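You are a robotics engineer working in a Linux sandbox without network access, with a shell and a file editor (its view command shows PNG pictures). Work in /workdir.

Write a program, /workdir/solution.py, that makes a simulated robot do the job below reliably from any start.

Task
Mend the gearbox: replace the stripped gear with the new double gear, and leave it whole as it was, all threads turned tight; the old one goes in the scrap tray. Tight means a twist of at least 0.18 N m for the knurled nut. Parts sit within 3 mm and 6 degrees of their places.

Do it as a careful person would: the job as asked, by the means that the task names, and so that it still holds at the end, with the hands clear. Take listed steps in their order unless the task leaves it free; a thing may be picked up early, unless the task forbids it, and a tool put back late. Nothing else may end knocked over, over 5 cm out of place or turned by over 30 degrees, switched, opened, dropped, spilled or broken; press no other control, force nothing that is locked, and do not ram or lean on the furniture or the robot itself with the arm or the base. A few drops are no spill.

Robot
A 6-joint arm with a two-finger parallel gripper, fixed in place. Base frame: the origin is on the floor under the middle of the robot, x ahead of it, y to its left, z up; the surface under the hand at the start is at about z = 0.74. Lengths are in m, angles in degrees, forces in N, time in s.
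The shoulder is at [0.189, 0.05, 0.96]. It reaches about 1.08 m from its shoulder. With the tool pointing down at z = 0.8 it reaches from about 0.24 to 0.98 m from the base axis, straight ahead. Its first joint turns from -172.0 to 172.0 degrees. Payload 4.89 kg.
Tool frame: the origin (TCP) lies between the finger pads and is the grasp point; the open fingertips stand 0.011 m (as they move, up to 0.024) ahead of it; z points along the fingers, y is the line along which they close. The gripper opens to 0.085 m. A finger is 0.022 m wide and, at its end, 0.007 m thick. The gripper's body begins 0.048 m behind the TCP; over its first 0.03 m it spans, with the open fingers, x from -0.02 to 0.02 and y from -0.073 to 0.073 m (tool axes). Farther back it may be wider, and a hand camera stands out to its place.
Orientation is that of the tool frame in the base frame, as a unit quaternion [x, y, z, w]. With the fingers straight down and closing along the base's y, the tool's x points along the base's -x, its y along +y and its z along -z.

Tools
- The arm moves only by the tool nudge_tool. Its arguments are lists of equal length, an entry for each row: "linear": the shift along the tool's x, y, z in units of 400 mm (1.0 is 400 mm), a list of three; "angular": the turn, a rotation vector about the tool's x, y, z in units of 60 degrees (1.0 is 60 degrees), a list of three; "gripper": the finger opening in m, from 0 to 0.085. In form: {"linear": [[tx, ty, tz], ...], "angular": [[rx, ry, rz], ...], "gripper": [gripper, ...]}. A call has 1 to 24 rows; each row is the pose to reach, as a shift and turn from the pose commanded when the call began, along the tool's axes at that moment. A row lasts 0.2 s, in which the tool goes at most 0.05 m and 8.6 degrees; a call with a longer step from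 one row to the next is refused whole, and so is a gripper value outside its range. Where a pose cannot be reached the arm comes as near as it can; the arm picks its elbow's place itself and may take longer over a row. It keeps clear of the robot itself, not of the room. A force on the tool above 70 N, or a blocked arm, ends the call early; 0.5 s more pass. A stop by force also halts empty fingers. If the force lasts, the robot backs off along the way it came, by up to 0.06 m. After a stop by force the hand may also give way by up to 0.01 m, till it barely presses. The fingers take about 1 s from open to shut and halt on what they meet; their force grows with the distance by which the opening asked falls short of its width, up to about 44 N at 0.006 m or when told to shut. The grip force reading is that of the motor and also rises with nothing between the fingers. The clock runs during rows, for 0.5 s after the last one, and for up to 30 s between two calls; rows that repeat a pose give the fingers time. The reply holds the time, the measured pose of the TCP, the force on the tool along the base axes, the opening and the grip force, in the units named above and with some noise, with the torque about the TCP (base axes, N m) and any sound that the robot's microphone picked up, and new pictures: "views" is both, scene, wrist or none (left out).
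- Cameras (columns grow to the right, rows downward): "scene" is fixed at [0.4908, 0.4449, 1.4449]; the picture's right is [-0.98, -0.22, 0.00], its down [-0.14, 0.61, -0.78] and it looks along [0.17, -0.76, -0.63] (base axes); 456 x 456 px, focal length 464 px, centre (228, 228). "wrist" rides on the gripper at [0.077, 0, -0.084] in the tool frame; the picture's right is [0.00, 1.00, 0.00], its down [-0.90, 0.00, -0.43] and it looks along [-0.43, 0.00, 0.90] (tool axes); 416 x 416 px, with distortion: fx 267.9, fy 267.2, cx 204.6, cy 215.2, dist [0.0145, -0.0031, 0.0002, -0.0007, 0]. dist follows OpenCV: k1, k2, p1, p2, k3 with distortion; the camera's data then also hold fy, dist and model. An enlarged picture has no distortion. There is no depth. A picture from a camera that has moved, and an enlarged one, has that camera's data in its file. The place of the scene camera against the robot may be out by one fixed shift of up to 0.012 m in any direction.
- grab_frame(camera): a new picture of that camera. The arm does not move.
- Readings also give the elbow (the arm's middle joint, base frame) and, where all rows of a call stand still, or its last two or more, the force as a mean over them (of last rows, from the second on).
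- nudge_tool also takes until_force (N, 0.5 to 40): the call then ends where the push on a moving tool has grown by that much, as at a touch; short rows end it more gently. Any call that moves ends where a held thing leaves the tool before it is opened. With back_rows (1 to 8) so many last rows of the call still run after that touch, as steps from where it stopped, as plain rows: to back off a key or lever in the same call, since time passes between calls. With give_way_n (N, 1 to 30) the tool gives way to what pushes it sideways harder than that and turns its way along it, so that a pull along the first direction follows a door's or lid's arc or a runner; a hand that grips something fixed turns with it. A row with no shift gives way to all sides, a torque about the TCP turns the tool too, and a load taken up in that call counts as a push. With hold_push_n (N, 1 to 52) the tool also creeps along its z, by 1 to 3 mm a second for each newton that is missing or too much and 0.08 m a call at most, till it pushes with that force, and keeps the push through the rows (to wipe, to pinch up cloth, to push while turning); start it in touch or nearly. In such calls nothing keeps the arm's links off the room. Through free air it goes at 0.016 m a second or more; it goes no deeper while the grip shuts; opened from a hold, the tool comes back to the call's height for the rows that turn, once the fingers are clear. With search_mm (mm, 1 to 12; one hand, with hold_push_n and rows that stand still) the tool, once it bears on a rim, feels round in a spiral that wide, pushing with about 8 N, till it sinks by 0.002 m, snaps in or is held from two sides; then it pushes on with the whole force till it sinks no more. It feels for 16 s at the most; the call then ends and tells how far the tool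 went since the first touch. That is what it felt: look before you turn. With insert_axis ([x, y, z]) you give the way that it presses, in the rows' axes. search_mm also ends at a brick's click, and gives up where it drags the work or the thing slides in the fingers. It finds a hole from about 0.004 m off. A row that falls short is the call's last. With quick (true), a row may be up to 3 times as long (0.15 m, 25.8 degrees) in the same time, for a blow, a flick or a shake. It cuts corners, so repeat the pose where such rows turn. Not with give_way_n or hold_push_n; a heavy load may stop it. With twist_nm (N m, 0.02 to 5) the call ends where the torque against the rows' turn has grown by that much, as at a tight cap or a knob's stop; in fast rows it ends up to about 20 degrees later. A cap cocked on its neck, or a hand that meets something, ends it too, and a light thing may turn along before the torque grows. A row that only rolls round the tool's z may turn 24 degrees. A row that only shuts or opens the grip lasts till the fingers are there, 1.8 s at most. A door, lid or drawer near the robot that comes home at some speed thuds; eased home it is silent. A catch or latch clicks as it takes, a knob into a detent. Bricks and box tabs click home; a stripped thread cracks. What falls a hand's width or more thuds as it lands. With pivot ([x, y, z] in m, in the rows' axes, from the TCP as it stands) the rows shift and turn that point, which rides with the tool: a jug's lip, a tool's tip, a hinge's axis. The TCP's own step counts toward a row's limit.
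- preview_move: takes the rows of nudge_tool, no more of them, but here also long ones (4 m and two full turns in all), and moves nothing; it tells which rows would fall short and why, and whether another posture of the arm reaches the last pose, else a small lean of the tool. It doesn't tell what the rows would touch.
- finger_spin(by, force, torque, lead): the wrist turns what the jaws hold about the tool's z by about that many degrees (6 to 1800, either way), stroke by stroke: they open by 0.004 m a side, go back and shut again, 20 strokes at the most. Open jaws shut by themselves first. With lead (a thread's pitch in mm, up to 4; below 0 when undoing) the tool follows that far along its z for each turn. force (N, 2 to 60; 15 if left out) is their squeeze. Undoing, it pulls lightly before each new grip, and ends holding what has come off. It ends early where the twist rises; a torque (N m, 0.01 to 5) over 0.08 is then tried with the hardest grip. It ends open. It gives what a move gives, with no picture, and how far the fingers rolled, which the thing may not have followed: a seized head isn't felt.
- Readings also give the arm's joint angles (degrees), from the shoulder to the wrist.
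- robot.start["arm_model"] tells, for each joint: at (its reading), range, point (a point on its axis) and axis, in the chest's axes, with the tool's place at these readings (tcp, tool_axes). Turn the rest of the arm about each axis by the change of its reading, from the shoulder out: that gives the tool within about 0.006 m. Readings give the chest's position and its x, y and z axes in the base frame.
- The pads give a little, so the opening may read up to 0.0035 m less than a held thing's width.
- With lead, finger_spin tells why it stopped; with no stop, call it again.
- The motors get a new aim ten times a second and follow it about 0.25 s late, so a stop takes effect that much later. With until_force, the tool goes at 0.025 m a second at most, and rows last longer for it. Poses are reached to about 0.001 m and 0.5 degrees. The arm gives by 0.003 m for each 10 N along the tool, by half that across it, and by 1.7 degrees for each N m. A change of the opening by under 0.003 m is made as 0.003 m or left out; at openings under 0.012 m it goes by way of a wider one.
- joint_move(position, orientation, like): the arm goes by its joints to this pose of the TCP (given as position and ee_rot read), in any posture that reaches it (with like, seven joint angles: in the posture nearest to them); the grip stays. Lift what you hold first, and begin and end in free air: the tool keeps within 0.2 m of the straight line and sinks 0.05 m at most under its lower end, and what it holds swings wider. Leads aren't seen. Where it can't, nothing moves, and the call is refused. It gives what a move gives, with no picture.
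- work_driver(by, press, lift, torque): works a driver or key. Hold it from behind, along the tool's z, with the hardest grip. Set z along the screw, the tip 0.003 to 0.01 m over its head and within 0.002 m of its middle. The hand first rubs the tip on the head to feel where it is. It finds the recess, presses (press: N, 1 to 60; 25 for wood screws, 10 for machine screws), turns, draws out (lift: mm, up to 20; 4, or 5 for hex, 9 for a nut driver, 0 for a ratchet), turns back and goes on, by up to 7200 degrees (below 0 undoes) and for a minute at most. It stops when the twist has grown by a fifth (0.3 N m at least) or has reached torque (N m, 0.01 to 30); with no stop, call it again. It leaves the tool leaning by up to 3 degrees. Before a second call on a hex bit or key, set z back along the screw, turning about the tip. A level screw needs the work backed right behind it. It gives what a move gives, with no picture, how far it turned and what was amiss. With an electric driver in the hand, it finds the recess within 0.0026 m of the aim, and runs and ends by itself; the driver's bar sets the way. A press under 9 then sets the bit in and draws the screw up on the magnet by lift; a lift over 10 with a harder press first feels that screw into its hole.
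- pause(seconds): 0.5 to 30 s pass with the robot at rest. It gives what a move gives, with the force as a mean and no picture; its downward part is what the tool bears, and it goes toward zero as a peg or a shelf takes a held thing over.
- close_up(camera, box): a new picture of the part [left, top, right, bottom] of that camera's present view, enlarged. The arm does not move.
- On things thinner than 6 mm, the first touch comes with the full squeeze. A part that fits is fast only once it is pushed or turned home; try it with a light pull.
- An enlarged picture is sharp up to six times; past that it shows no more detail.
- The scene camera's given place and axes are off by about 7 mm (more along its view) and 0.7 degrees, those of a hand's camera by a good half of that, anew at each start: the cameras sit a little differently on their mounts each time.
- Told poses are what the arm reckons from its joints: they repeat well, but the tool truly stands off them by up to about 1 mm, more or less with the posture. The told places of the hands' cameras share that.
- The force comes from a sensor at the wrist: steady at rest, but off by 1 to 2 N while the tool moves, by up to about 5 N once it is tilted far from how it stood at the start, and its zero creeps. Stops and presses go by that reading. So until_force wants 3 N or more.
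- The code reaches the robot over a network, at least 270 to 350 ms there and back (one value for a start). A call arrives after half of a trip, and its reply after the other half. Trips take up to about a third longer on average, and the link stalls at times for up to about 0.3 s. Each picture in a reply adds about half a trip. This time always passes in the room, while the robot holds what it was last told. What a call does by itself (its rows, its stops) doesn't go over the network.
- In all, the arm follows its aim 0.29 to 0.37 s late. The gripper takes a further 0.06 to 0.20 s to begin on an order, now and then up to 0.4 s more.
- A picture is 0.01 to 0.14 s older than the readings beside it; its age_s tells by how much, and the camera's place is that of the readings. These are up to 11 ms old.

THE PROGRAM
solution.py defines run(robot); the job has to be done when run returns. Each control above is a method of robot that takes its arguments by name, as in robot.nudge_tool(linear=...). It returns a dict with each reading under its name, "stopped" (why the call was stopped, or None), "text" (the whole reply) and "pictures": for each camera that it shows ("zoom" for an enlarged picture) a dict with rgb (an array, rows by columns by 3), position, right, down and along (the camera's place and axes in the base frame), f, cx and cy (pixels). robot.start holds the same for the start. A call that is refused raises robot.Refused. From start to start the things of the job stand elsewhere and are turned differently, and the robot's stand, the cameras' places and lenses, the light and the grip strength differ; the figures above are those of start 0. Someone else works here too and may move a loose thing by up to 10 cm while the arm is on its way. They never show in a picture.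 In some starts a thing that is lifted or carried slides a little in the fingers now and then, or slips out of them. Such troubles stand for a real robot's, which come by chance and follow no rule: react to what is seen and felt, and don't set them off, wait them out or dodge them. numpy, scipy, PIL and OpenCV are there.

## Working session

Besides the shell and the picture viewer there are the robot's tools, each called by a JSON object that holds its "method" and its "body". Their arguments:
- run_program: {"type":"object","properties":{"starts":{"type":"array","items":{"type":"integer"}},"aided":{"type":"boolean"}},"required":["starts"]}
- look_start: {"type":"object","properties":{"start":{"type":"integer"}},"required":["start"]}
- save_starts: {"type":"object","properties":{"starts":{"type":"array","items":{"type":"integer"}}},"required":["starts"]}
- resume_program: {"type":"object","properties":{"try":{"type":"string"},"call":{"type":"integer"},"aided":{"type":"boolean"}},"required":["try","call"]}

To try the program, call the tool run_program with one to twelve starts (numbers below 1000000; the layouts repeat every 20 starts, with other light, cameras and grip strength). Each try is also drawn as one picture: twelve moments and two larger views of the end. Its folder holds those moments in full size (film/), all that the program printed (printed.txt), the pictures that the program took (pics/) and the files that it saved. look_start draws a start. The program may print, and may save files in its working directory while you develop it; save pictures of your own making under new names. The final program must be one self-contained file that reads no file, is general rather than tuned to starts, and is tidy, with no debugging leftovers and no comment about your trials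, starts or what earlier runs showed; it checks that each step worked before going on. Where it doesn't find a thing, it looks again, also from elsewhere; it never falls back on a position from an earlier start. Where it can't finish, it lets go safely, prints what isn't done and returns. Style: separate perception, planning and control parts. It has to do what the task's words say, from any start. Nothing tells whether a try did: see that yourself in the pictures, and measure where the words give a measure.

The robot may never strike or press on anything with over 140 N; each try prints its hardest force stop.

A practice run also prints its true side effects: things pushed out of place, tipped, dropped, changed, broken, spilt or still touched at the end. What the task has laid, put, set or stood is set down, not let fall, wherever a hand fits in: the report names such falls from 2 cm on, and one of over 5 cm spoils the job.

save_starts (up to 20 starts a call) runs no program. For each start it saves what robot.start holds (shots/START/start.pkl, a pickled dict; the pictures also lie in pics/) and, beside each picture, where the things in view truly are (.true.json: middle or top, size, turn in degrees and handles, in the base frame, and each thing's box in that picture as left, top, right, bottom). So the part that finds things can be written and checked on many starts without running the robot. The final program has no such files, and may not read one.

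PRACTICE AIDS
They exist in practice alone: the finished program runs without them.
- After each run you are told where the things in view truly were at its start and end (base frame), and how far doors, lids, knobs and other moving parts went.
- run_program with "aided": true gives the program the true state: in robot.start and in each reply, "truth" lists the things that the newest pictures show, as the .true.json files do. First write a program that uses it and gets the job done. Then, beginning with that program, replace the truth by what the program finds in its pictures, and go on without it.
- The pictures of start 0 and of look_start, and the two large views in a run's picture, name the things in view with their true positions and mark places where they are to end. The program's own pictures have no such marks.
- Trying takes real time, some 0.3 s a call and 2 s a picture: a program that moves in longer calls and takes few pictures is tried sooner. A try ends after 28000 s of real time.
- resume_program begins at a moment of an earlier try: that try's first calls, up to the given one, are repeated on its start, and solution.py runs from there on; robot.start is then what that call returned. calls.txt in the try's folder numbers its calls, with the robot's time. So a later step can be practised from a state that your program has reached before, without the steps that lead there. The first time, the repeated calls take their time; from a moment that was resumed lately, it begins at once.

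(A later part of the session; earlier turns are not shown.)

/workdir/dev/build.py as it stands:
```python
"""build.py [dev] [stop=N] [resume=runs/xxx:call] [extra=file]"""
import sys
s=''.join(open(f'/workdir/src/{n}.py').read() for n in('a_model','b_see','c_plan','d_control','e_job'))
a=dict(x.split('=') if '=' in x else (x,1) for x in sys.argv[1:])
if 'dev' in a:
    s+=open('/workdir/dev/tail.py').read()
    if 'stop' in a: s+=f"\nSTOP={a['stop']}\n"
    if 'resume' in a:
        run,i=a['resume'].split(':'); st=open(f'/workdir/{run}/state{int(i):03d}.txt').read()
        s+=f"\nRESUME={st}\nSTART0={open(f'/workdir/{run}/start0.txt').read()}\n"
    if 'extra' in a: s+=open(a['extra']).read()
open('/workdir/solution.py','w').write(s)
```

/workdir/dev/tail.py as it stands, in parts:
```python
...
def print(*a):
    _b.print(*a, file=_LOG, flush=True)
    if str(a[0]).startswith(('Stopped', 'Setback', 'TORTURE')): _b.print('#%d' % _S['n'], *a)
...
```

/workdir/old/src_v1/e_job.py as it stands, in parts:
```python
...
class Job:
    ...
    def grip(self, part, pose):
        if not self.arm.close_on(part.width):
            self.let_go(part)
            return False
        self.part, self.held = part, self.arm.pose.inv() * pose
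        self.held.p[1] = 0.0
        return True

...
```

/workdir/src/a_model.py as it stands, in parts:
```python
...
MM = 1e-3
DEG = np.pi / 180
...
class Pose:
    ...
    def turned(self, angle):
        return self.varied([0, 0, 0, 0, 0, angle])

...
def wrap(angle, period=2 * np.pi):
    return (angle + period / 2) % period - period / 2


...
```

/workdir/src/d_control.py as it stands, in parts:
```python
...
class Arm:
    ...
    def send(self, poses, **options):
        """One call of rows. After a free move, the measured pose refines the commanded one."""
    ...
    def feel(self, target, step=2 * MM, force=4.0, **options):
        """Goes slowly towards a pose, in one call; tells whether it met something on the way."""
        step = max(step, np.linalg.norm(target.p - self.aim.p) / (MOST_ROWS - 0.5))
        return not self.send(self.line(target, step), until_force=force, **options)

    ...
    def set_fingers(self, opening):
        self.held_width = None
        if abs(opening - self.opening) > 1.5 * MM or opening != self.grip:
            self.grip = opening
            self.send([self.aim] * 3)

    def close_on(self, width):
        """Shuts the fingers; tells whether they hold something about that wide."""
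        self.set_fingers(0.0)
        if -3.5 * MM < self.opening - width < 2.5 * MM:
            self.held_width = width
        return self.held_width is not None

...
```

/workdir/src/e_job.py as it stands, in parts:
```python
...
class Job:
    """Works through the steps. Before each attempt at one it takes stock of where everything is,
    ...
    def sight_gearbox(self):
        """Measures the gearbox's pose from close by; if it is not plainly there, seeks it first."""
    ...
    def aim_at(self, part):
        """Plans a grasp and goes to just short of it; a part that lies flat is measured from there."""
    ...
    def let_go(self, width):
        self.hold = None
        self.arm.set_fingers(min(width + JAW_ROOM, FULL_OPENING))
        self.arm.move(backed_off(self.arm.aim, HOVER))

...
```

{"method": "run_program", "body": {"starts": [56,57,58,59,60,61,62,63,64,65,66,67]}}

```text
start 56: the program ran to its end; ended at 1281 s after 240 calls; force stops 0; side effects: none; picture: runs/022_start56/film.png
truly, at the start (base frame, m): double gear middle [0.678, -0.579, 0.76], turned -108.0 degrees; output gear middle [0.585, -0.483, 0.811], turned -90.0 degrees; bearing bridge middle [0.585, -0.45, 0.814], turned -90.0 degrees; knurled nut middle [0.585, -0.377, 0.825], turned -90.0 degrees; knurled nut middle [0.585, -0.523, 0.825], turned -90.0 degrees; stripped gear middle [0.585, -0.446, 0.798], turned -90.0 degrees; scrap tray top [0.61, -0.245, 0.754], turned -90.0 degrees; gearbox frame middle [0.585, -0.45, 0.788], turned -90.0 degrees; scrap tray middle [0.61, -0.245, 0.763], turned -90.0 degrees; gearbox project board middle [0.595, -0.45, 0.749], turned -90.0 degrees
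truly, at the end (base frame, m): double gear middle [0.585, -0.446, 0.798], turned 159.0 degrees; output gear middle [0.585, -0.483, 0.811], turned 174.0 degrees; bearing bridge middle [0.585, -0.45, 0.814], turned -90.0 degrees; knurled nut middle [0.585, -0.377, 0.825], turned -26.0 degrees; knurled nut middle [0.585, -0.523, 0.825], turned 151.0 degrees; stripped gear middle [0.611, -0.245, 0.764], turned -125.0 degrees; scrap tray top [0.61, -0.245, 0.754], turned -90.0 degrees; gearbox frame middle [0.585, -0.45, 0.788], turned -90.0 degrees; gearbox project board middle [0.595, -0.45, 0.749], turned -90.0 degrees; scrap tray middle [0.61, -0.245, 0.763], turned -90.0 degrees
truly, parts that move: motor pinion turns from 0 (shut) to 360 (open) degrees: 0 at the start, 0 to 0 on the way, 0 at the end
real 1141 calls 240 t 1280.3

start 57: the program ran to its end; ended at 1230 s after 240 calls; force stops 0; side effects: none; picture: runs/022_start57/film.png
truly, at the start (base frame, m): double gear middle [0.533, -0.642, 0.76], turned 95.0 degrees; output gear middle [0.485, -0.433, 0.811], turned -90.0 degrees; bearing bridge middle [0.485, -0.4, 0.814], turned -90.0 degrees; knurled nut middle [0.485, -0.327, 0.825], turned -90.0 degrees; knurled nut middle [0.485, -0.473, 0.825], turned -90.0 degrees; stripped gear middle [0.485, -0.396, 0.798], turned -90.0 degrees; scrap tray top [0.51, -0.195, 0.754], turned -90.0 degrees; motor pinion middle [0.485, -0.36, 0.791], turned to 0.0 degrees (shut 0.0, open 360.0); gearbox frame middle [0.485, -0.4, 0.788], turned -90.0 degrees; gearbox project board middle [0.495, -0.4, 0.749], turned -90.0 degrees
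truly, at the end (base frame, m): double gear middle [0.484, -0.397, 0.798], turned 21.0 degrees; output gear middle [0.484, -0.433, 0.811], turned -174.0 degrees; bearing bridge middle [0.484, -0.4, 0.814], turned -90.0 degrees; knurled nut middle [0.484, -0.327, 0.825], turned 159.0 degrees; knurled nut middle [0.484, -0.473, 0.825], turned -180.0 degrees; stripped gear middle [0.512, -0.194, 0.764], turned -126.0 degrees; scrap tray top [0.51, -0.195, 0.754], turned -90.0 degrees; motor pinion middle [0.484, -0.36, 0.791], turned to -0.0 degrees (shut 0.0, open 360.0); gearbox frame middle [0.484, -0.4, 0.788], turned -90.0 degrees; gearbox project board middle [0.495, -0.4, 0.749], turned -90.0 degrees; scrap tray middle [0.51, -0.195, 0.763], turned -90.0 degrees
truly, parts that move: motor pinion turns from 0 (shut) to 360 (open) degrees: 0 at the start, 0 to 0 on the way, -0 at the end
real 1106 calls 240 t 1229.3

start 58: the program ran to its end; ended at 1283 s after 238 calls; force stops 0; side effects: none; picture: runs/022_start58/film.png
truly, at the start (base frame, m): double gear middle [0.475, -0.572, 0.76], turned 103.0 degrees; output gear middle [0.485, -0.433, 0.811], turned -90.0 degrees; bearing bridge middle [0.485, -0.4, 0.814], turned -90.0 degrees; knurled nut middle [0.485, -0.327, 0.825], turned -90.0 degrees; knurled nut middle [0.485, -0.473, 0.825], turned -90.0 degrees; stripped gear middle [0.485, -0.396, 0.798], turned -90.0 degrees; scrap tray top [0.51, -0.195, 0.754], turned -90.0 degrees; scrap tray middle [0.51, -0.195, 0.763], turned -90.0 degrees; gearbox leaflet middle [0.796, -0.122, 0.873], turned -86.0 degrees; gearbox frame middle [0.485, -0.4, 0.788], turned -90.0 degrees; control knob middle [0.591, 0.137,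 0.752], turned -90.0 degrees; fuse middle [0.645, 0.128, 0.753], turned -90.0 degrees; gearbox project board middle [0.495, -0.4, 0.749], turned -90.0 degrees; fuse middle [0.687, 0.128, 0.753], turned -90.0 degrees
truly, at the end (base frame, m): double gear middle [0.485, -0.396, 0.798], turned 21.0 degrees; output gear middle [0.485, -0.433, 0.811], turned -174.0 degrees; bearing bridge middle [0.484, -0.4, 0.814], turned -90.0 degrees; knurled nut middle [0.484, -0.327, 0.825], turned -40.0 degrees; knurled nut middle [0.485, -0.473, 0.825], turned -179.0 degrees; stripped gear middle [0.512, -0.195, 0.764], turned -126.0 degrees; scrap tray top [0.51, -0.195, 0.754], turned -90.0 degrees; gearbox frame middle [0.485, -0.4, 0.788], turned -90.0 degrees; gearbox project board middle [0.495, -0.4, 0.749], turned -90.0 degrees; scrap tray middle [0.51, -0.195, 0.763], turned -90.0 degrees
truly, parts that move: motor pinion turns from 0 (shut) to 360 (open) degrees: 0 at the start, 0 to 0 on the way, -0 at the end
real 1175 calls 238 t 1282.5

start 59: the program ran to its end; ended at 1253 s after 242 calls; force stops 0; side effects: none; picture: runs/022_start59/film.png
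truly, at the start (base frame, m): double gear middle [0.554, -0.694, 0.76], turned 123.0 degrees; output gear middle [0.435, -0.583, 0.811], turned -90.0 degrees; bearing bridge middle [0.435, -0.55, 0.814], turned -90.0 degrees; knurled nut middle [0.435, -0.477, 0.825], turned -90.0 degrees; knurled nut middle [0.435, -0.623, 0.825], turned -90.0 degrees; stripped gear middle [0.435, -0.546, 0.798], turned -90.0 degrees; scrap tray top [0.46, -0.345, 0.754], turned -90.0 degrees
truly, at the end (base frame, m): double gear middle [0.435, -0.547, 0.798], turned 48.0 degrees; output gear middle [0.435, -0.583, 0.811], turned 175.0 degrees; bearing bridge middle [0.435, -0.55, 0.814], turned -90.0 degrees; knurled nut middle [0.435, -0.477, 0.825], turned -26.0 degrees; knurled nut middle [0.435, -0.623, 0.825], turned -147.0 degrees; stripped gear middle [0.46, -0.345, 0.764], turned -126.0 degrees; scrap tray top [0.46, -0.345, 0.754], turned -90.0 degrees; motor pinion middle [0.435, -0.51, 0.791], turned to 0.0 degrees (shut 0.0, open 360.0); gearbox frame middle [0.435, -0.55, 0.788], turned -90.0 degrees; gearbox project board middle [0.445, -0.55, 0.749], turned -90.0 degrees; scrap tray middle [0.46, -0.345, 0.763], turned -90.0 degrees
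truly, parts that move: motor pinion turns from 0 (shut) to 360 (open) degrees: 0 at the start, 0 to 0 on the way, 0 at the end
real 1131 calls 242 t 1253.3

start 60: the program ran to its end; ended at 1234 s after 238 calls; force stops 0; side effects: none; picture: runs/022_start60/film.png
truly, at the start (base frame, m): double gear middle [0.574, -0.567, 0.76], turned 171.0 degrees; output gear middle [0.585, -0.383, 0.811], turned -90.0 degrees; bearing bridge middle [0.585, -0.35, 0.814], turned -90.0 degrees; knurled nut middle [0.585, -0.277, 0.825], turned -90.0 degrees; knurled nut middle [0.585, -0.423, 0.825], turned -90.0 degrees; stripped gear middle [0.585, -0.346, 0.798], turned -90.0 degrees; scrap tray top [0.61, -0.145, 0.754], turned -90.0 degrees; motor pinion middle [0.585, -0.31, 0.791], turned to 0.0 degrees (shut 0.0, open 360.0); gearbox frame middle [0.585, -0.35, 0.788], turned -90.0 degrees
truly, at the end (base frame, m): double gear middle [0.585, -0.346, 0.798], turned 90.0 degrees; output gear middle [0.585, -0.383, 0.811], turned 145.0 degrees; bearing bridge middle [0.585, -0.35, 0.814], turned -90.0 degrees; knurled nut middle [0.585, -0.277, 0.825], turned 155.0 degrees; knurled nut middle [0.585, -0.423, 0.825], turned -178.0 degrees; stripped gear middle [0.611, -0.144, 0.764], turned -126.0 degrees; scrap tray top [0.61, -0.145, 0.754], turned -90.0 degrees; gearbox frame middle [0.585, -0.35, 0.788], turned -90.0 degrees; gearbox project board middle [0.595, -0.35, 0.749], turned -90.0 degrees; scrap tray middle [0.61, -0.145, 0.763], turned -90.0 degrees
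truly, parts that move: motor pinion turns from 0 (shut) to 360 (open) degrees: 0 at the start, 0 to 0 on the way, 0 at the end
real 1066 calls 238 t 1234.1

start 61: the program ran to its end; ended at 1235 s after 249 calls; force stops 0; side effects: none; picture: runs/022_start61/film.png
truly, at the start (base frame, m): double gear middle [0.458, -0.804, 0.76], turned -54.0 degrees; output gear middle [0.435, -0.583, 0.811], turned -90.0 degrees; bearing bridge middle [0.435, -0.55, 0.814], turned -90.0 degrees; knurled nut middle [0.435, -0.477, 0.825], turned -90.0 degrees; knurled nut middle [0.435, -0.623, 0.825], turned -90.0 degrees; stripped gear middle [0.435, -0.546, 0.798], turned -90.0 degrees; scrap tray top [0.46, -0.345, 0.754], turned -90.0 degrees; fuse middle [0.637, -0.022, 0.753], turned -90.0 degrees; fuse middle [0.595, -0.022, 0.753], turned -90.0 degrees; fuse middle [0.679, -0.022, 0.753], turned -90.0 degrees; gearbox leaflet middle [0.74, -0.268, 0.873], turned -87.0 degrees; relay middle [0.607, 0.043, 0.761], turned -75.0 degrees; relay middle [0.669, 0.043, 0.761], turned -165.0 degrees; control knob middle [0.541, -0.013, 0.752], turned -90.0 degrees; control knob middle [0.541, 0.043, 0.752], turned -90.0 degrees
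truly, at the end (base frame, m): double gear middle [0.436, -0.546, 0.798], turned -132.0 degrees; output gear middle [0.436, -0.583, 0.811], turned 175.0 degrees; bearing bridge middle [0.436, -0.55, 0.814], turned -90.0 degrees; knurled nut middle [0.436, -0.477, 0.825], turned -22.0 degrees; knurled nut middle [0.436, -0.623, 0.825], turned 132.0 degrees; stripped gear middle [0.462, -0.344, 0.764], turned -126.0 degrees; scrap tray top [0.46, -0.345, 0.754], turned -90.0 degrees; gearbox frame middle [0.436, -0.55, 0.788], turned -90.0 degrees; gearbox project board middle [0.445, -0.55, 0.749], turned -90.0 degrees; scrap tray middle [0.46, -0.345, 0.763], turned -90.0 degrees
truly, parts that move: motor pinion turns from 0 (shut) to 360 (open) degrees: 0 at the start, 0 to 0 on the way, -0 at the end
#113 Setback: the new double gear does not lie as it did.
real 1089 calls 249 t 1234.8

start 62: the program ran to its end; ended at 1319 s after 258 calls; force stops 0; side effects: none; picture: runs/022_start62/film.png
truly, at the start (base frame, m): double gear middle [0.683, -0.711, 0.76], turned -56.0 degrees; output gear middle [0.635, -0.533, 0.811], turned -90.0 degrees; bearing bridge middle [0.635, -0.5, 0.814], turned -90.0 degrees; knurled nut middle [0.635, -0.427, 0.825], turned -90.0 degrees; knurled nut middle [0.635, -0.573, 0.825], turned -90.0 degrees; stripped gear middle [0.635, -0.496, 0.798], turned -90.0 degrees; scrap tray top [0.66, -0.295, 0.754], turned -90.0 degrees; control knob middle [0.741, 0.037, 0.752], turned -90.0 degrees; control knob middle [0.741, 0.093, 0.752], turned -90.0 degrees; fuse middle [0.795, 0.028, 0.753], turned -90.0 degrees; relay middle [0.807, 0.093, 0.761], turned -75.0 degrees; fuse middle [0.837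, 0.028, 0.753], turned -90.0 degrees; relay middle [0.869, 0.093, 0.761], turned -165.0 degrees; fuse middle [0.879, 0.028, 0.753], turned -90.0 degrees
truly, at the end (base frame, m): double gear middle [0.634, -0.496, 0.798], turned -131.0 degrees; output gear middle [0.634, -0.533, 0.811], turned -157.0 degrees; bearing bridge middle [0.634, -0.5, 0.814], turned -90.0 degrees; knurled nut middle [0.634, -0.427, 0.825], turned -28.0 degrees; knurled nut middle [0.634, -0.573, 0.825], turned -144.0 degrees; stripped gear middle [0.66, -0.296, 0.764], turned -126.0 degrees; scrap tray top [0.66, -0.295, 0.754], turned -90.0 degrees; motor pinion middle [0.634, -0.46, 0.791], turned to 0.0 degrees (shut 0.0, open 360.0); gearbox frame middle [0.634, -0.5, 0.788], turned -90.0 degrees; gearbox project board middle [0.645, -0.5, 0.749], turned -90.0 degrees; scrap tray middle [0.66, -0.295, 0.763], turned -90.0 degrees
truly, parts that move: motor pinion turns from 0 (shut) to 360 (open) degrees: 0 at the start, 0 to 0 on the way, 0 at the end
real 1128 calls 258 t 1319.3

start 63: the program ran to its end; ended at 1328 s after 264 calls; force stops 0; side effects: none; picture: runs/022_start63/film.png
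truly, at the start (base frame, m): double gear middle [0.724, -0.556, 0.76], turned -151.0 degrees; output gear middle [0.635, -0.433, 0.811], turned -90.0 degrees; bearing bridge middle [0.635, -0.4, 0.814], turned -90.0 degrees; knurled nut middle [0.635, -0.327, 0.825], turned -90.0 degrees; knurled nut middle [0.635, -0.473, 0.825], turned -90.0 degrees; stripped gear middle [0.635, -0.396, 0.798], turned -90.0 degrees; scrap tray top [0.66, -0.195, 0.754], turned -90.0 degrees; scrap tray middle [0.66, -0.195, 0.763], turned -90.0 degrees; control knob middle [0.741, 0.137, 0.752], turned -90.0 degrees; fuse middle [0.795, 0.128, 0.753], turned -90.0 degrees; control knob middle [0.741, 0.193, 0.752], turned -90.0 degrees; fuse middle [0.837, 0.128, 0.753], turned -90.0 degrees
truly, at the end (base frame, m): double gear middle [0.634, -0.397, 0.798], turned 131.0 degrees; output gear middle [0.634, -0.433, 0.811], turned -147.0 degrees; bearing bridge middle [0.635, -0.4, 0.814], turned -90.0 degrees; knurled nut middle [0.634, -0.327, 0.825], turned 155.0 degrees; knurled nut middle [0.635, -0.473, 0.825], turned 115.0 degrees; stripped gear middle [0.66, -0.194, 0.764], turned -126.0 degrees; scrap tray top [0.66, -0.195, 0.754], turned -90.0 degrees; motor pinion middle [0.634, -0.36, 0.791], turned to -0.0 degrees (shut 0.0, open 360.0); gearbox frame middle [0.634, -0.4, 0.788], turned -90.0 degrees; gearbox project board middle [0.645, -0.4, 0.749], turned -90.0 degrees; scrap tray middle [0.66, -0.195, 0.763], turned -90.0 degrees
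truly, parts that move: motor pinion turns from 0 (shut) to 360 (open) degrees: 0 at the start, 0 to 0 on the way, -0 at the end
#217 Setback: the part has left the fingers.
real 1159 calls 264 t 1328.2

start 64: the program ran to its end; ended at 1219 s after 248 calls; force stops 0; side effects: none; picture: runs/022_start64/film.png
truly, at the start (base frame, m): double gear middle [0.63, -0.648, 0.76], turned 14.0 degrees; output gear middle [0.635, -0.433, 0.811], turned -90.0 degrees; bearing bridge middle [0.635, -0.4, 0.814], turned -90.0 degrees; knurled nut middle [0.635, -0.327, 0.825], turned -90.0 degrees; knurled nut middle [0.635, -0.473, 0.825], turned -90.0 degrees; stripped gear middle [0.635, -0.396, 0.798], turned -90.0 degrees; scrap tray top [0.66, -0.195, 0.754], turned -90.0 degrees
truly, at the end (base frame, m): double gear middle [0.635, -0.397, 0.798], turned -49.0 degrees; output gear middle [0.635, -0.433, 0.811], turned 157.0 degrees; bearing bridge middle [0.635, -0.4, 0.814], turned -90.0 degrees; knurled nut middle [0.635, -0.327, 0.825], turned 156.0 degrees; knurled nut middle [0.634, -0.473, 0.825], turned 140.0 degrees; stripped gear middle [0.661, -0.195, 0.764], turned -126.0 degrees; scrap tray top [0.66, -0.195, 0.754], turned -90.0 degrees; gearbox frame middle [0.635, -0.4, 0.788], turned -90.0 degrees; gearbox project board middle [0.645, -0.4, 0.749], turned -90.0 degrees; scrap tray middle [0.66, -0.195, 0.763], turned -90.0 degrees
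truly, parts that move: motor pinion turns from 0 (shut) to 360 (open) degrees: 0 at the start, 0 to 0 on the way, 0 at the end
#137 Setback: the output gear does not lie as it did.
real 1055 calls 248 t 1219.1

start 65: the program ran to its end; ended at 1316 s after 260 calls; force stops 0; side effects: none; picture: runs/022_start65/film.png
truly, at the start (base frame, m): double gear middle [0.55, -0.819, 0.76], turned -90.0 degrees; output gear middle [0.535, -0.583, 0.811], turned -90.0 degrees; bearing bridge middle [0.535, -0.55, 0.814], turned -90.0 degrees; knurled nut middle [0.535, -0.477, 0.825], turned -90.0 degrees; knurled nut middle [0.535, -0.623, 0.825], turned -90.0 degrees; stripped gear middle [0.535, -0.546, 0.798], turned -90.0 degrees; scrap tray top [0.49, -0.388, 0.754], turned 95.0 degrees; motor pinion middle [0.535, -0.51, 0.791], turned to 0.0 degrees (shut 0.0, open 360.0); gearbox frame middle [0.535, -0.55, 0.788], turned -90.0 degrees; scrap tray middle [0.49, -0.388, 0.763], turned 95.0 degrees; gearbox project board middle [0.545, -0.55, 0.749], turned -90.0 degrees
truly, at the end (base frame, m): double gear middle [0.535, -0.546, 0.798], turned -159.0 degrees; output gear middle [0.534, -0.582, 0.811], turned -174.0 degrees; bearing bridge middle [0.535, -0.55, 0.814], turned -90.0 degrees; knurled nut middle [0.535, -0.477, 0.825], turned -28.0 degrees; knurled nut middle [0.534, -0.623, 0.825], turned -178.0 degrees; stripped gear middle [0.489, -0.388, 0.764], turned -126.0 degrees; scrap tray top [0.49, -0.388, 0.754], turned 95.0 degrees; gearbox frame middle [0.535, -0.55, 0.788], turned -90.0 degrees; gearbox project board middle [0.545, -0.55, 0.749], turned -90.0 degrees; scrap tray middle [0.49, -0.388, 0.763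], turned 95.0 degrees
truly, parts that move: motor pinion turns from 0 (shut) to 360 (open) degrees: 0 at the start, 0 to 0 on the way, -0 at the end
real 1202 calls 260 t 1315.4

start 66: the program ran to its end; ended at 1367 s after 283 calls; force stops 0; side effects: none; picture: runs/022_start66/film.png
truly, at the start (base frame, m): double gear middle [0.622, -0.724, 0.76], turned -80.0 degrees; output gear middle [0.635, -0.583, 0.811], turned -90.0 degrees; bearing bridge middle [0.635, -0.55, 0.814], turned -90.0 degrees; knurled nut middle [0.635, -0.477, 0.825], turned -90.0 degrees; knurled nut middle [0.635, -0.623, 0.825], turned -90.0 degrees; stripped gear middle [0.635, -0.546, 0.798], turned -90.0 degrees; scrap tray top [0.66, -0.345, 0.754], turned -90.0 degrees
truly, at the end (base frame, m): double gear middle [0.634, -0.546, 0.798], turned 90.0 degrees; output gear middle [0.635, -0.582, 0.811], turned -173.0 degrees; bearing bridge middle [0.634, -0.549, 0.814], turned -90.0 degrees; knurled nut middle [0.634, -0.477, 0.825], turned -27.0 degrees; knurled nut middle [0.634, -0.623, 0.825], turned -150.0 degrees; stripped gear middle [0.66, -0.344, 0.764], turned -126.0 degrees; scrap tray top [0.66, -0.345, 0.754], turned -90.0 degrees; motor pinion middle [0.634, -0.51, 0.791], turned to 0.0 degrees (shut 0.0, open 360.0); gearbox frame middle [0.634, -0.55, 0.788], turned -90.0 degrees; gearbox project board middle [0.645, -0.55, 0.749], turned -90.0 degrees; scrap tray middle [0.66, -0.345, 0.763], turned -90.0 degrees
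truly, parts that move: motor pinion turns from 0 (shut) to 360 (open) degrees: 0 at the start, 0 to 0 on the way, 0 at the end
#139 Setback: the new double gear did not come into the grip.
real 1157 calls 283 t 1366.5

start 67: the program ran to its end; ended at 1253 s after 240 calls; force stops 0; side effects: none; picture: runs/022_start67/film.png
truly, at the start (base frame, m): double gear middle [0.451, -0.777, 0.76], turned 12.0 degrees; output gear middle [0.435, -0.533, 0.811], turned -90.0 degrees; bearing bridge middle [0.435, -0.5, 0.814], turned -90.0 degrees; knurled nut middle [0.435, -0.427, 0.825], turned -90.0 degrees; knurled nut middle [0.435, -0.573, 0.825], turned -90.0 degrees; stripped gear middle [0.435, -0.496, 0.798], turned -90.0 degrees; scrap tray top [0.46, -0.295, 0.754], turned -90.0 degrees
truly, at the end (base frame, m): double gear middle [0.435, -0.496, 0.798], turned -48.0 degrees; output gear middle [0.435, -0.532, 0.811], turned -175.0 degrees; bearing bridge middle [0.435, -0.499, 0.814], turned -90.0 degrees; knurled nut middle [0.435, -0.427, 0.825], turned -21.0 degrees; knurled nut middle [0.435, -0.573, 0.825], turned 148.0 degrees; stripped gear middle [0.461, -0.295, 0.764], turned -126.0 degrees; scrap tray top [0.46, -0.295, 0.754], turned -90.0 degrees; gearbox frame middle [0.435, -0.5, 0.788], turned -90.0 degrees; gearbox project board middle [0.445, -0.5, 0.749], turned -90.0 degrees; scrap tray middle [0.46, -0.295, 0.763], turned -90.0 degrees
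truly, parts that move: motor pinion turns from 0 (shut) to 360 (open) degrees: 0 at the start, 0 to 0 on the way, 0 at the end
real 1089 calls 240 t 1252.7
```

View /workdir/runs/022_start63/film.png

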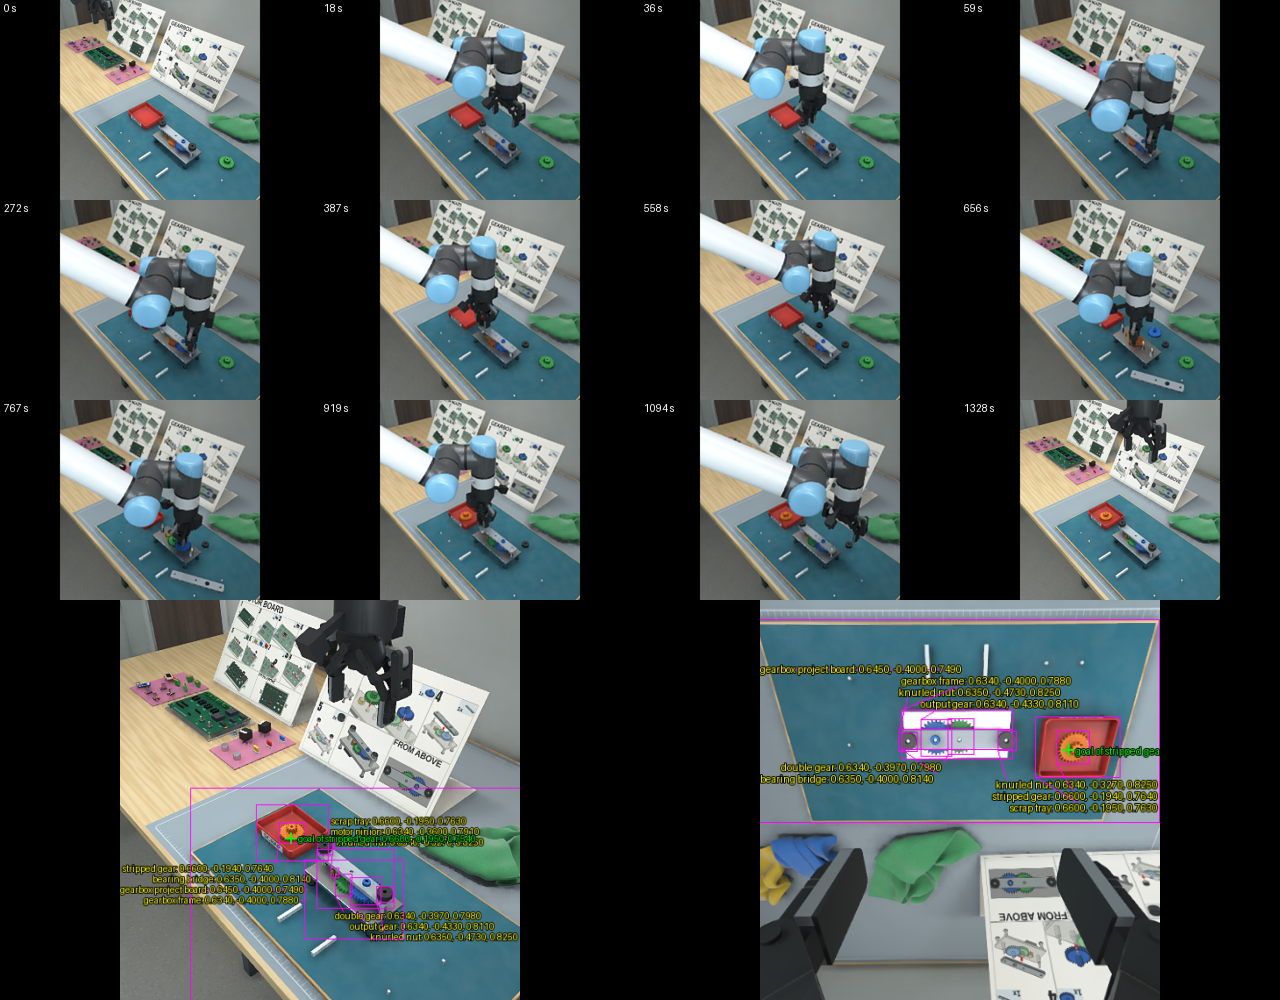

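```bash
cd /workdir; ls runs/022_start56/state*; tail -45 runs/022_start56/log.txt | cut -c1-260; tail -5 runs/022_start56/calls.txt | cut -c1-200
```

```text
runs/022_start56/state021.txt
runs/022_start56/state042.txt
runs/022_start56/state060.txt
runs/022_start56/state076.txt
runs/022_start56/state092.txt
runs/022_start56/state108.txt
runs/022_start56/state131.txt
runs/022_start56/state153.txt
runs/022_start56/state175.txt
runs/022_start56/state205.txt
runs/022_start56/state235.txt
    fit39 #212 NUT_SHAPE BLACK q0.96 [ 568.6  -609.59  750.33] yaw 0.00 tilt 0.0 to 0 | d [-2.14 -0.06  0.  ]
   #213 t1050 nudge  -> [ 569.2 -609.5  837. ] yaw180.0 s0 F[ 0.1 -0.2 -0.2] Tz-0.01 o41.6 
    grasp [ 568.6  -609.59  776.83] yaw 180.00 tilt 180.0 to 90 slant 0 w 26 [  0.   -0.  -26.5] yaw -180.00 tilt 0.0 to 0
   #214 t1056 nudge {'until_force': 5.0} -> [ 568.5 -609.4  776.8] yaw180.0 s0 F[-0.1  0.1 -0.2] Tz0.01 o41.6 
   #215 t1058 nudge  -> [ 568.5 -609.4  777. ] yaw180.0 s0 F[-0.02 -0.08 -0.05] Tz0.00 o26.0 
  > lift
   #216 t1061 nudge {'until_force': 7.0, 'give_way_n': 3} -> [ 568.5 -609.4  802.3] yaw180.0 s0 F[ 0.  -0.3 -1.1] Tz-0.04 o26.0 
  > check_grip
    fit40 #217 NUT_SHAPE BLACK q1.00 [ 568.49 -609.44  775.63] yaw 0.00 tilt 0.1 to 0 | d [-0.11 -0.18  0.  ]
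    held True [  0.01   0.2  -26.67] yaw -180.00 tilt 0.4 to -101
   #218 t1064 nudge  -> [ 568.5 -608.9  866.6] yaw180.0 s0 F[ 0.  -0.2 -0.9] Tz0.00 o26.0 
   #219 t1067 nudge  -> [ 584.7 -521.4  866.4] yaw90.2 s0 F[ 0.1 -0.4 -0.6] Tz-0.01 o26.0 
   #220 t1068 nudge {'until_force': 8.0} -> [ 584.7 -521.3  861.7] yaw90.2 s0 F[-0.2 -0.2 -0.1] Tz0.00 o26.0 
  > check_grip
    fit41 #221 NUT_SHAPE BLACK q0.94 [ 583.6  -522.34  835.03] yaw -89.84 tilt 0.6 to 28 | d [-0.82 -0.89  0.  ]
    held True [ -0.88   1.02 -26.68] yaw 180.00 tilt 0.3 to -99
  > screw_on knurled nut 
   #222 t1070 nudge  -> [ 585.9 -520.6  861.8] yaw90.2 s0 F[-0.2 -0.2 -0.4] Tz-0.01 o26.0 
   #223 t1072 nudge {'until_force': 8.0} -> [ 585.7 -520.6  858.3] yaw90.2 s0 F[-0.2  0.  -0.2] Tz-0.01 o26.0 
   #224 t1075 nudge {'until_force': 4.0, 'give_way_n': 2} -> [ 585.6 -520.6  851. ] yaw90.2 s0 F[-0.2  0.2  0.7] Tz0.01 o26.0 stopped in row 12: FORCE
   #225 t1078 nudge {'hold_push_n': 3, 'give_way_n': 3} -> [ 586.8 -522.3  850.7] yaw-9.8 s0 F[ 1.6 -0.2  3. ] Tz0.02 o26.0 
   #226 t1080 nudge {'until_force': 3.5} -> [ 586.6 -522.4  850.7] yaw-9.9 s0 F[ 2.3 -1.  -0.4] Tz0.01 o26.0 stopped in row 5: FORCE
  > tighten knurled nut 
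   #227 t1082 nudge  -> [ 585.7 -522.1  850.5] yaw-9.9 s0 F[ 0.13  0.08 -0.31] Tz-0.01 o42.0 
   #228 t1084 nudge  -> [ 583.7 -521.5  850.5] yaw-9.9 s0 F[ 0.2  0.3 -0.3] Tz0.00 o42.0 
   #229 t1138 finge {'by': 720, 'force': 30, 'torque': 0.3, 'lead': 1.0} -> [ 585.4 -522.5  849.4] yaw-9.9 s1 F[-0.16 -0.16 -0.21] Tz0.00 o38.9 fingers rolled: 720.0 | strokes: 5
   #230 t1140 nudge  -> [ 585.5 -522.2  848.3] yaw-9.9 s0 F[ 0.2  0.  -0.4] Tz0.01 o38.9 
   #231 t1194 finge {'by': 720, 'force': 30, 'torque': 0.3, 'lead': 1.0} -> [ 585.  -522.3  846.3] yaw-9.6 s1 F[ 0.   -0.26 -0.18] Tz0.00 o38.9 fingers rolled: 720.0 | strokes: 5
   #232 t1196 nudge  -> [ 585.  -522.1  847.5] yaw-9.6 s0 F[ 0.2 -0.5 -0.5] Tz-0.02 o38.9 
   #233 t1267 finge {'by': 720, 'force': 30, 'torque': 0.3, 'lead': 1.0} -> [ 585.7 -522.2  845.9] yaw119.1 s1 F[ 0.49 -0.23 -0.37] Tz0.00 o39.7 fingers rolled: 646.0 | strokes: 7 | stopped: the twist at the wrist rose to the torque asked for
   #234 t1268 nudge  -> [ 585.7 -522.2  845.9] yaw119.1 s1 F[ 0.4  -0.25 -0.38] Tz0.00 o42.4 
   #235 t1270 nudge  -> [ 586.  -521.2  906.3] yaw119.1 s1 F[ 0.2 -0.4 -0.6] Tz-0.02 o42.4 
  > take_stock
  > sight_gearbox after 235 real 1133
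   #236 t1272 nudge  -> [ 583.1 -456.3  875.8] yaw90.3 s0 F[ 0.4 -0.9  0. ] Tz-0.01 o85.3 
    fit42 #237 PLATE_SHAPE METAL q0.95 [ 584.3  -448.82  785.33] yaw -89.78 tilt 0.0 to 0 | d [0.1  0.04 0.  ]
  > survey
   #238 t1276 nudge  -> [ 579.9 -450.8 1135.3] yaw-179.8 s0 F[ 0.1 -0.2 -0.8] Tz-0.03 o85.3 
    fit43 #239 TRAY_SHAPE RED q0.76 [ 610.16 -243.67  750.33] yaw 90.20 tilt 0.0 to 0 | d [-0.26  0.05  0.  ]
    fit44 #239 TRAY_SHAPE RED q0.76 [ 610.17 -243.66  750.33] yaw 90.20 tilt 0.0 to 0 | d [ 0.17 -1.66  0.  ]
    stock stripped gear [ 610.35 -243.85  754.33] yaw -17.47 tilt 0.0 to 0 
Done: fit and tighten the second nut.
Done: leave the stripped gear in the scrap tray.
  > withdraw
   #240 t1280 nudge  -> [ 580.  -450.9 1135.3] yaw-179.9 s0 F[ 0.29 -0.34 -0.68] Tz-0.02 o85.3 
236 1272.0 s nudge_tool
237 1272.4 s close_up
238 1276.3 s nudge_tool
239 1276.7 s close_up
240 1280.3 s nudge_tool
```

```bash
cd /workdir && cat > dev/torque.py <<'EOF'

def _work(self):
    arm, bench = self.arm, self.bench; robot = arm.robot
    self.sight_gearbox()
    for nut, way in zip(bench.nuts, (1, -1)):
        tool, hold = self.aim_at(nut)
        arm.feel(tool, 3 * MM, 5.0)
        t0 = robot.pause(seconds=0.5)['torque'][2]
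        arm.close_on(hold.grip.width)
        _b.print('undo' if way > 0 else 'tighten', 'zero', t0)
        for k in range(22):
            arm.send([arm.aim.turned(way * (0.7 if k < 14 else 3) * DEG)] * 3)
            r = robot.pause(seconds=0.5)
            z = robot.close_up(camera='scene', box=[0, 0, 456, 456]) if k % 7 == 0 or k == 21 else {}
            yaws = [(t['centre'], t.get('yaw')) for t in z.get('truth', []) if 'nut' in t['name']]
            _b.print('  hand yaw %.1f Tz %.3f' % (arm.pose.yaw / DEG, r['torque'][2] - t0), r['ft_force'], yaws or '')
            if abs(r['torque'][2] - t0) > 0.33 and way < 0: break
        self.let_go(hold.grip.width)
    self.sight_gearbox()
Job.work = _work
EOF
python3 dev/build.py dev resume=runs/022_start56:235 extra=dev/torque.py && python3 -c "import solution"; rm -f log.txt
```

```text
(no output)
```

{"method": "resume_program", "body": {"try": "022_start56", "call": 235, "aided": true}}

```text
start 56: the program ran to its end; ended at 1441 s after 113 calls; force stops 0; side effects: none; picture: runs/023_start56/film.png
truly, at the start (base frame, m): double gear middle [0.678, -0.579, 0.76], turned -108.0 degrees; output gear middle [0.585, -0.483, 0.811], turned -90.0 degrees; bearing bridge middle [0.585, -0.45, 0.814], turned -90.0 degrees; knurled nut middle [0.585, -0.377, 0.825], turned -90.0 degrees; knurled nut middle [0.585, -0.523, 0.825], turned -90.0 degrees; stripped gear middle [0.585, -0.446, 0.798], turned -90.0 degrees; scrap tray top [0.61, -0.245, 0.754], turned -90.0 degrees; gearbox frame middle [0.585, -0.45, 0.788], turned -90.0 degrees; scrap tray middle [0.61, -0.245, 0.763], turned -90.0 degrees; gearbox project board middle [0.595, -0.45, 0.749], turned -90.0 degrees
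truly, at the end (base frame, m): double gear middle [0.584, -0.446, 0.798], turned 159.0 degrees; output gear middle [0.584, -0.483, 0.811], turned 174.0 degrees; bearing bridge middle [0.584, -0.45, 0.814], turned -90.0 degrees; knurled nut middle [0.584, -0.377, 0.825], turned -37.0 degrees; knurled nut middle [0.584, -0.523, 0.825], turned -179.0 degrees; stripped gear middle [0.61, -0.245, 0.764], turned -125.0 degrees; scrap tray top [0.61, -0.245, 0.754], turned -90.0 degrees; gearbox frame middle [0.584, -0.45, 0.788], turned -90.0 degrees; gearbox project board middle [0.595, -0.45, 0.749], turned -90.0 degrees; scrap tray middle [0.61, -0.245, 0.763], turned -90.0 degrees; hand towel middle [0.877, -0.542, 0.757], its own corners [[0.939, -0.519, 0.743], [0.97, -0.664, 0.744], [0.906, -0.547, 0.774], [0.835, -0.396, 0.743]], 39% lying open; gearbox leaflet middle [0.91, -0.17, 0.873], turned -83.0 degrees
.5, -2.1, -0.2] [([0.585, -0.377, 0.825], -26.0), ([0.585, -0.523, 0.825], 152.0)]
  hand yaw 91.5 Tz -0.050 [4.8, -1.6, -0.3] 
  hand yaw 92.4 Tz -0.080 [4.6, -1.5, 0.0] 
  hand yaw 92.9 Tz -0.060 [4.6, -0.7, 0.6] 
  hand yaw 93.5 Tz -0.070 [4.8, -1.2, 0.1] 
  hand yaw 94.5 Tz -0.020 [1.1, -1.0, 0.0] 
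  hand yaw 94.9 Tz -0.030 [1.1, -0.5, 0.2] 
  hand yaw 95.8 Tz -0.030 [1.2, -1.7, 0.1] [([0.585, -0.377, 0.825], -27.0), ([0.585, -0.523, 0.825], 154.0)]
  hand yaw 96.3 Tz -0.080 [0.8, -1.0, -0.1] 
  hand yaw 97.3 Tz -0.030 [1.9, -0.3, 0.0] 
  hand yaw 97.9 Tz -0.060 [0.5, -0.8, -0.1] 
  hand yaw 98.4 Tz -0.020 [1.8, -0.2, -0.2] 
  hand yaw 99.2 Tz -0.100 [-1.1, -1.2, 0.2] 
  hand yaw 99.8 Tz -0.020 [2.2, -0.6, 0.0] 
  hand yaw 102.8 Tz -0.040 [-1.0, -0.7, 0.1] [([0.585, -0.377, 0.825], -26.0), ([0.585, -0.523, 0.825], 160.0)]
  hand yaw 105.8 Tz -0.060 [0.5, -0.3, -0.2] 
  hand yaw 109.0 Tz -0.090 [0.4, -1.0, 0.1] 
  hand yaw 112.0 Tz -0.010 [1.6, -0.5, -0.2] 
  hand yaw 115.0 Tz 0.000 [1.2, -0.1, -0.2] 
  hand yaw 118.2 Tz -0.010 [0.8, -1.8, 0.1] 
  hand yaw 121.2 Tz -0.030 [0.6, -0.2, -0.2] 
  hand yaw 123.9 Tz -0.030 [0.4, -0.5, -0.1] [([0.585, -0.377, 0.825], -26.0), ([0.585, -0.523, 0.825], -179.0)]
tighten zero 0.01
  hand yaw 119.7 Tz 0.140 [4.2, -0.8, 0.0] [([0.585, -0.377, 0.825], -27.0), ([0.584, -0.523, 0.825], -179.0)]
  hand yaw 119.3 Tz 0.120 [4.2, -0.7, 1.6] 
  hand yaw 118.7 Tz 0.130 [4.4, -1.3, -0.1] 
  hand yaw 117.7 Tz 0.110 [4.4, 1.7, 0.2] 
  hand yaw 117.3 Tz 0.120 [4.4, -0.1, 0.6] 
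  hand yaw 116.5 Tz 0.120 [4.7, -0.7, 0.3] 
  hand yaw 115.7 Tz 0.120 [1.0, -0.1, -0.1] 
  hand yaw 115.3 Tz 0.140 [0.9, 2.6, 0.1] [([0.584, -0.377, 0.825], -30.0), ([0.584, -0.523, 0.825], -179.0)]
  hand yaw 114.3 Tz 0.090 [-0.7, -0.6, 0.1] 
  hand yaw 113.8 Tz 0.240 [2.1, -0.4, 0.4] 
  hand yaw 112.8 Tz 0.120 [1.9, 2.3, 0.4] 
  hand yaw 112.2 Tz 0.130 [3.5, -0.9, 0.1] 
  hand yaw 111.8 Tz 0.160 [0.9, -0.4, 0.1] 
  hand yaw 110.9 Tz 0.110 [1.4, -0.5, 0.3] 
  hand yaw 108.1 Tz 0.140 [3.8, -0.9, 0.0] [([0.584, -0.377, 0.825], -35.0), ([0.584, -0.523, 0.825], -179.0)]
  hand yaw 105.0 Tz 0.150 [3.4, 1.3, 0.6] 
  hand yaw 101.9 Tz 0.160 [1.7, 2.4, -0.1] 
  hand yaw 99.1 Tz 0.130 [3.4, 1.0, 0.1] 
  hand yaw 95.8 Tz 0.080 [3.2, 1.9, -0.1] 
  hand yaw 92.9 Tz 0.120 [4.0, 0.4, 0.1] 
  hand yaw 89.7 Tz 0.040 [-0.5, -0.3, 0.7] 
  hand yaw 86.8 Tz 0.090 [1.8, -0.9, 0.2] [([0.584, -0.377, 0.825], -37.0), ([0.584, -0.523, 0.825], -179.0)]
real 1261 calls 348 t 1440.9
```

```bash
cd /workdir; cat > dev/torque.py <<'EOF'

def _work(self):
    arm, bench = self.arm, self.bench; robot = arm.robot
    def yaws():
        z = robot.close_up(camera='scene', box=[0, 0, 456, 456])
        return [t.get('yaw') for t in sorted(z.get('truth', []), key=lambda t: t.get('centre', [0, 0])[1]) if 'nut' in t['name'] or 'frame' in t['name']]
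    self.sight_gearbox()
    for nut, way in zip(bench.nuts, (1, -1)):
        tool, hold = self.aim_at(nut)
        arm.feel(tool, 3 * MM, 5.0)
        _b.print('undo' if way > 0 else 'tighten', yaws())
        for thr in (0.06, 0.10, 0.14, 0.18, 0.22, 0.26, 0.30, 0.35, 0.4):
            arm.close_on(hold.grip.width)
            t0 = robot.pause(seconds=1)['torque'][2]; y0 = arm.pose.yaw
            arm.send([arm.aim.turned(way * 0.4 * (k + 1) * DEG) for k in range(24)], twist_nm=thr)
            _b.print('  thr %.2f T0 %.2f hand %.1f T %.2f' % (thr, t0, wrap(arm.pose.yaw - y0) / DEG, robot.last['torque'][2]), arm.stopped[:18], yaws())
            done = not arm.stopped
            arm.set_fingers(0.034)
            if done and way > 0: break
        self.let_go(hold.grip.width)
    self.sight_gearbox()
Job.work = _work
EOF
python3 dev/build.py dev resume=runs/022_start56:235 extra=dev/torque.py && python3 -c "import solution"; rm -f log.txt
```

```text
(no output)
```

{"method": "resume_program", "body": {"try": "022_start56", "call": 235, "aided": true}}

```text
start 56: the program ran to its end; ended at 1452 s after 100 calls; force stops 0; side effects: none; picture: runs/024_start56/film.png
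truly, at the start (base frame, m): double gear middle [0.678, -0.579, 0.76], turned -108.0 degrees; output gear middle [0.585, -0.483, 0.811], turned -90.0 degrees; bearing bridge middle [0.585, -0.45, 0.814], turned -90.0 degrees; knurled nut middle [0.585, -0.377, 0.825], turned -90.0 degrees; knurled nut middle [0.585, -0.523, 0.825], turned -90.0 degrees; stripped gear middle [0.585, -0.446, 0.798], turned -90.0 degrees; scrap tray top [0.61, -0.245, 0.754], turned -90.0 degrees; gearbox frame middle [0.585, -0.45, 0.788], turned -90.0 degrees; scrap tray middle [0.61, -0.245, 0.763], turned -90.0 degrees; gearbox project board middle [0.595, -0.45, 0.749], turned -90.0 degrees
truly, at the end (base frame, m): double gear middle [0.585, -0.446, 0.798], turned 159.0 degrees; output gear middle [0.585, -0.483, 0.811], turned 174.0 degrees; bearing bridge middle [0.585, -0.45, 0.814], turned -90.0 degrees; knurled nut middle [0.585, -0.377, 0.825], turned -34.0 degrees; knurled nut middle [0.585, -0.523, 0.825], turned 161.0 degrees; stripped gear middle [0.61, -0.245, 0.764], turned -125.0 degrees; scrap tray top [0.61, -0.245, 0.754], turned -90.0 degrees; gearbox frame middle [0.585, -0.45, 0.788], turned -90.0 degrees; gearbox project board middle [0.595, -0.45, 0.749], turned -90.0 degrees; scrap tray middle [0.61, -0.245, 0.763], turned -90.0 degrees; hand towel middle [0.877, -0.542, 0.757], its own corners [[0.939, -0.519, 0.743], [0.97, -0.664, 0.744], [0.906, -0.547, 0.774], [0.835, -0.396, 0.743]], 39% lying open; gearbox leaflet middle [0.91, -0.17, 0.873], turned -83.0 degrees
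truly, parts that move: motor pinion turns from 0 (shut) to 360 (open) degrees: -0 at the start, -0 to -0 on the way, -0 at the end
undo [151.0, -90.0, -26.0]
  thr 0.06 T0 0.03 hand 0.3 T 0.09 stopped in row 3:  [151.0, -90.0, -26.0]
  thr 0.10 T0 0.06 hand 0.3 T 0.06 stopped in row 4:  [152.0, -90.0, -26.0]
  thr 0.14 T0 0.02 hand 0.2 T 0.02 stopped in row 4:  [152.0, -90.0, -26.0]
  thr 0.18 T0 -0.03 hand 0.3 T 0.10 stopped in row 4:  [152.0, -90.0, -26.0]
  thr 0.22 T0 0.02 hand 0.7 T 0.03 stopped in row 4:  [152.0, -90.0, -26.0]
  thr 0.26 T0 0.03 hand 0.8 T 0.04 stopped in row 4:  [152.0, -90.0, -26.0]
  thr 0.30 T0 -0.04 hand 2.2 T 0.04 stopped in row 9:  [153.0, -90.0, -26.0]
  thr 0.35 T0 -0.02 hand 9.0 T -0.20  [161.0, -90.0, -26.0]
tighten [161.0, -90.0, -26.0]
  thr 0.06 T0 0.02 hand -0.2 T -0.05 stopped in row 3:  [161.0, -90.0, -26.0]
  thr 0.10 T0 -0.01 hand -0.2 T 0.00 stopped in row 3:  [161.0, -90.0, -27.0]
  thr 0.14 T0 0.09 hand -0.3 T -0.12 stopped in row 4:  [161.0, -90.0, -27.0]
  thr 0.18 T0 -0.01 hand -0.2 T 0.03 stopped in row 3:  [161.0, -90.0, -27.0]
  thr 0.22 T0 0.06 hand -0.5 T -0.04 stopped in row 4:  [161.0, -90.0, -27.0]
  thr 0.26 T0 0.06 hand -0.5 T 0.01 stopped in row 4:  [161.0, -90.0, -27.0]
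  thr 0.30 T0 -0.02 hand -0.4 T 0.00 stopped in row 4:  [161.0, -90.0, -28.0]
  thr 0.35 T0 0.04 hand -0.4 T -0.03 stopped in row 4:  [161.0, -90.0, -28.0]
  thr 0.40 T0 -0.02 hand -9.0 T 0.26  [161.0, -90.0, -34.0]
real 218 calls 335 t 1452.0
```

```bash
cd /workdir && python3 dev/build.py dev resume=runs/022_start56:21 extra=dev/torque.py
```

```text
(no output)
```

{"method": "resume_program", "body": {"try": "022_start56", "call": 21, "aided": true}}

```text
start 56: the program ran to its end; ended at 193 s after 70 calls; force stops 0; side effects: none; picture: runs/025_start56/film.png
truly, at the start (base frame, m): double gear middle [0.678, -0.579, 0.76], turned -108.0 degrees; output gear middle [0.585, -0.483, 0.811], turned -90.0 degrees; bearing bridge middle [0.585, -0.45, 0.814], turned -90.0 degrees; knurled nut middle [0.585, -0.377, 0.825], turned -90.0 degrees; knurled nut middle [0.585, -0.523, 0.825], turned -90.0 degrees; stripped gear middle [0.585, -0.446, 0.798], turned -90.0 degrees; scrap tray top [0.61, -0.245, 0.754], turned -90.0 degrees; gearbox frame middle [0.585, -0.45, 0.788], turned -90.0 degrees; scrap tray middle [0.61, -0.245, 0.763], turned -90.0 degrees; gearbox project board middle [0.595, -0.45, 0.749], turned -90.0 degrees
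truly, at the end (base frame, m): double gear middle [0.678, -0.579, 0.76], turned -108.0 degrees; output gear middle [0.585, -0.483, 0.811], turned -90.0 degrees; bearing bridge middle [0.585, -0.45, 0.814], turned -90.0 degrees; knurled nut middle [0.585, -0.377, 0.825], turned -119.0 degrees; knurled nut middle [0.585, -0.523, 0.825], turned -80.0 degrees; stripped gear middle [0.585, -0.446, 0.798], turned -90.0 degrees; scrap tray top [0.61, -0.245, 0.754], turned -90.0 degrees; gearbox frame middle [0.585, -0.45, 0.788], turned -90.0 degrees; gearbox project board middle [0.595, -0.45, 0.749], turned -90.0 degrees; scrap tray middle [0.61, -0.245, 0.763], turned -90.0 degrees; hand towel middle [0.877, -0.542, 0.757], its own corners [[0.939, -0.519, 0.743], [0.97, -0.664, 0.744], [0.906, -0.547, 0.774], [0.835, -0.396, 0.743]], 39% lying open; gearbox leaflet middle [0.91, -0.17, 0.873], turned -83.0 degrees
undo [-90.0, -90.0, -90.0]
  thr 0.06 T0 0.00 hand 0.6 T 0.09 stopped in row 3:  [-90.0, -90.0, -90.0]
  thr 0.10 T0 -0.01 hand 9.5 T -0.04  [-80.0, -90.0, -90.0]
tighten [-80.0, -90.0, -90.0]
  thr 0.06 T0 -0.03 hand -0.4 T -0.07 stopped in row 3:  [-80.0, -90.0, -90.0]
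  thr 0.10 T0 -0.01 hand -0.8 T 0.00 stopped in row 4:  [-80.0, -90.0, -91.0]
  thr 0.14 T0 0.01 hand -9.3 T 0.18  [-80.0, -90.0, -100.0]
  thr 0.18 T0 0.03 hand -1.7 T -0.05 stopped in row 7:  [-80.0, -90.0, -102.0]
  thr 0.22 T0 -0.01 hand -5.1 T -0.03 stopped in row 16: [-80.0, -90.0, -107.0]
  thr 0.26 T0 0.03 hand -3.0 T -0.04 stopped in row 10: [-80.0, -90.0, -109.0]
  thr 0.30 T0 -0.01 hand -1.9 T 0.02 stopped in row 8:  [-80.0, -90.0, -111.0]
  thr 0.35 T0 -0.01 hand -3.2 T -0.03 stopped in row 11: [-80.0, -90.0, -114.0]
  thr 0.40 T0 0.03 hand -8.8 T 0.29  [-80.0, -90.0, -119.0]
real 159 calls 91 t 192.6
```

```bash
cd /workdir; python3 dev/build.py dev extra=dev/torture.py
```

```text
(no output)
```

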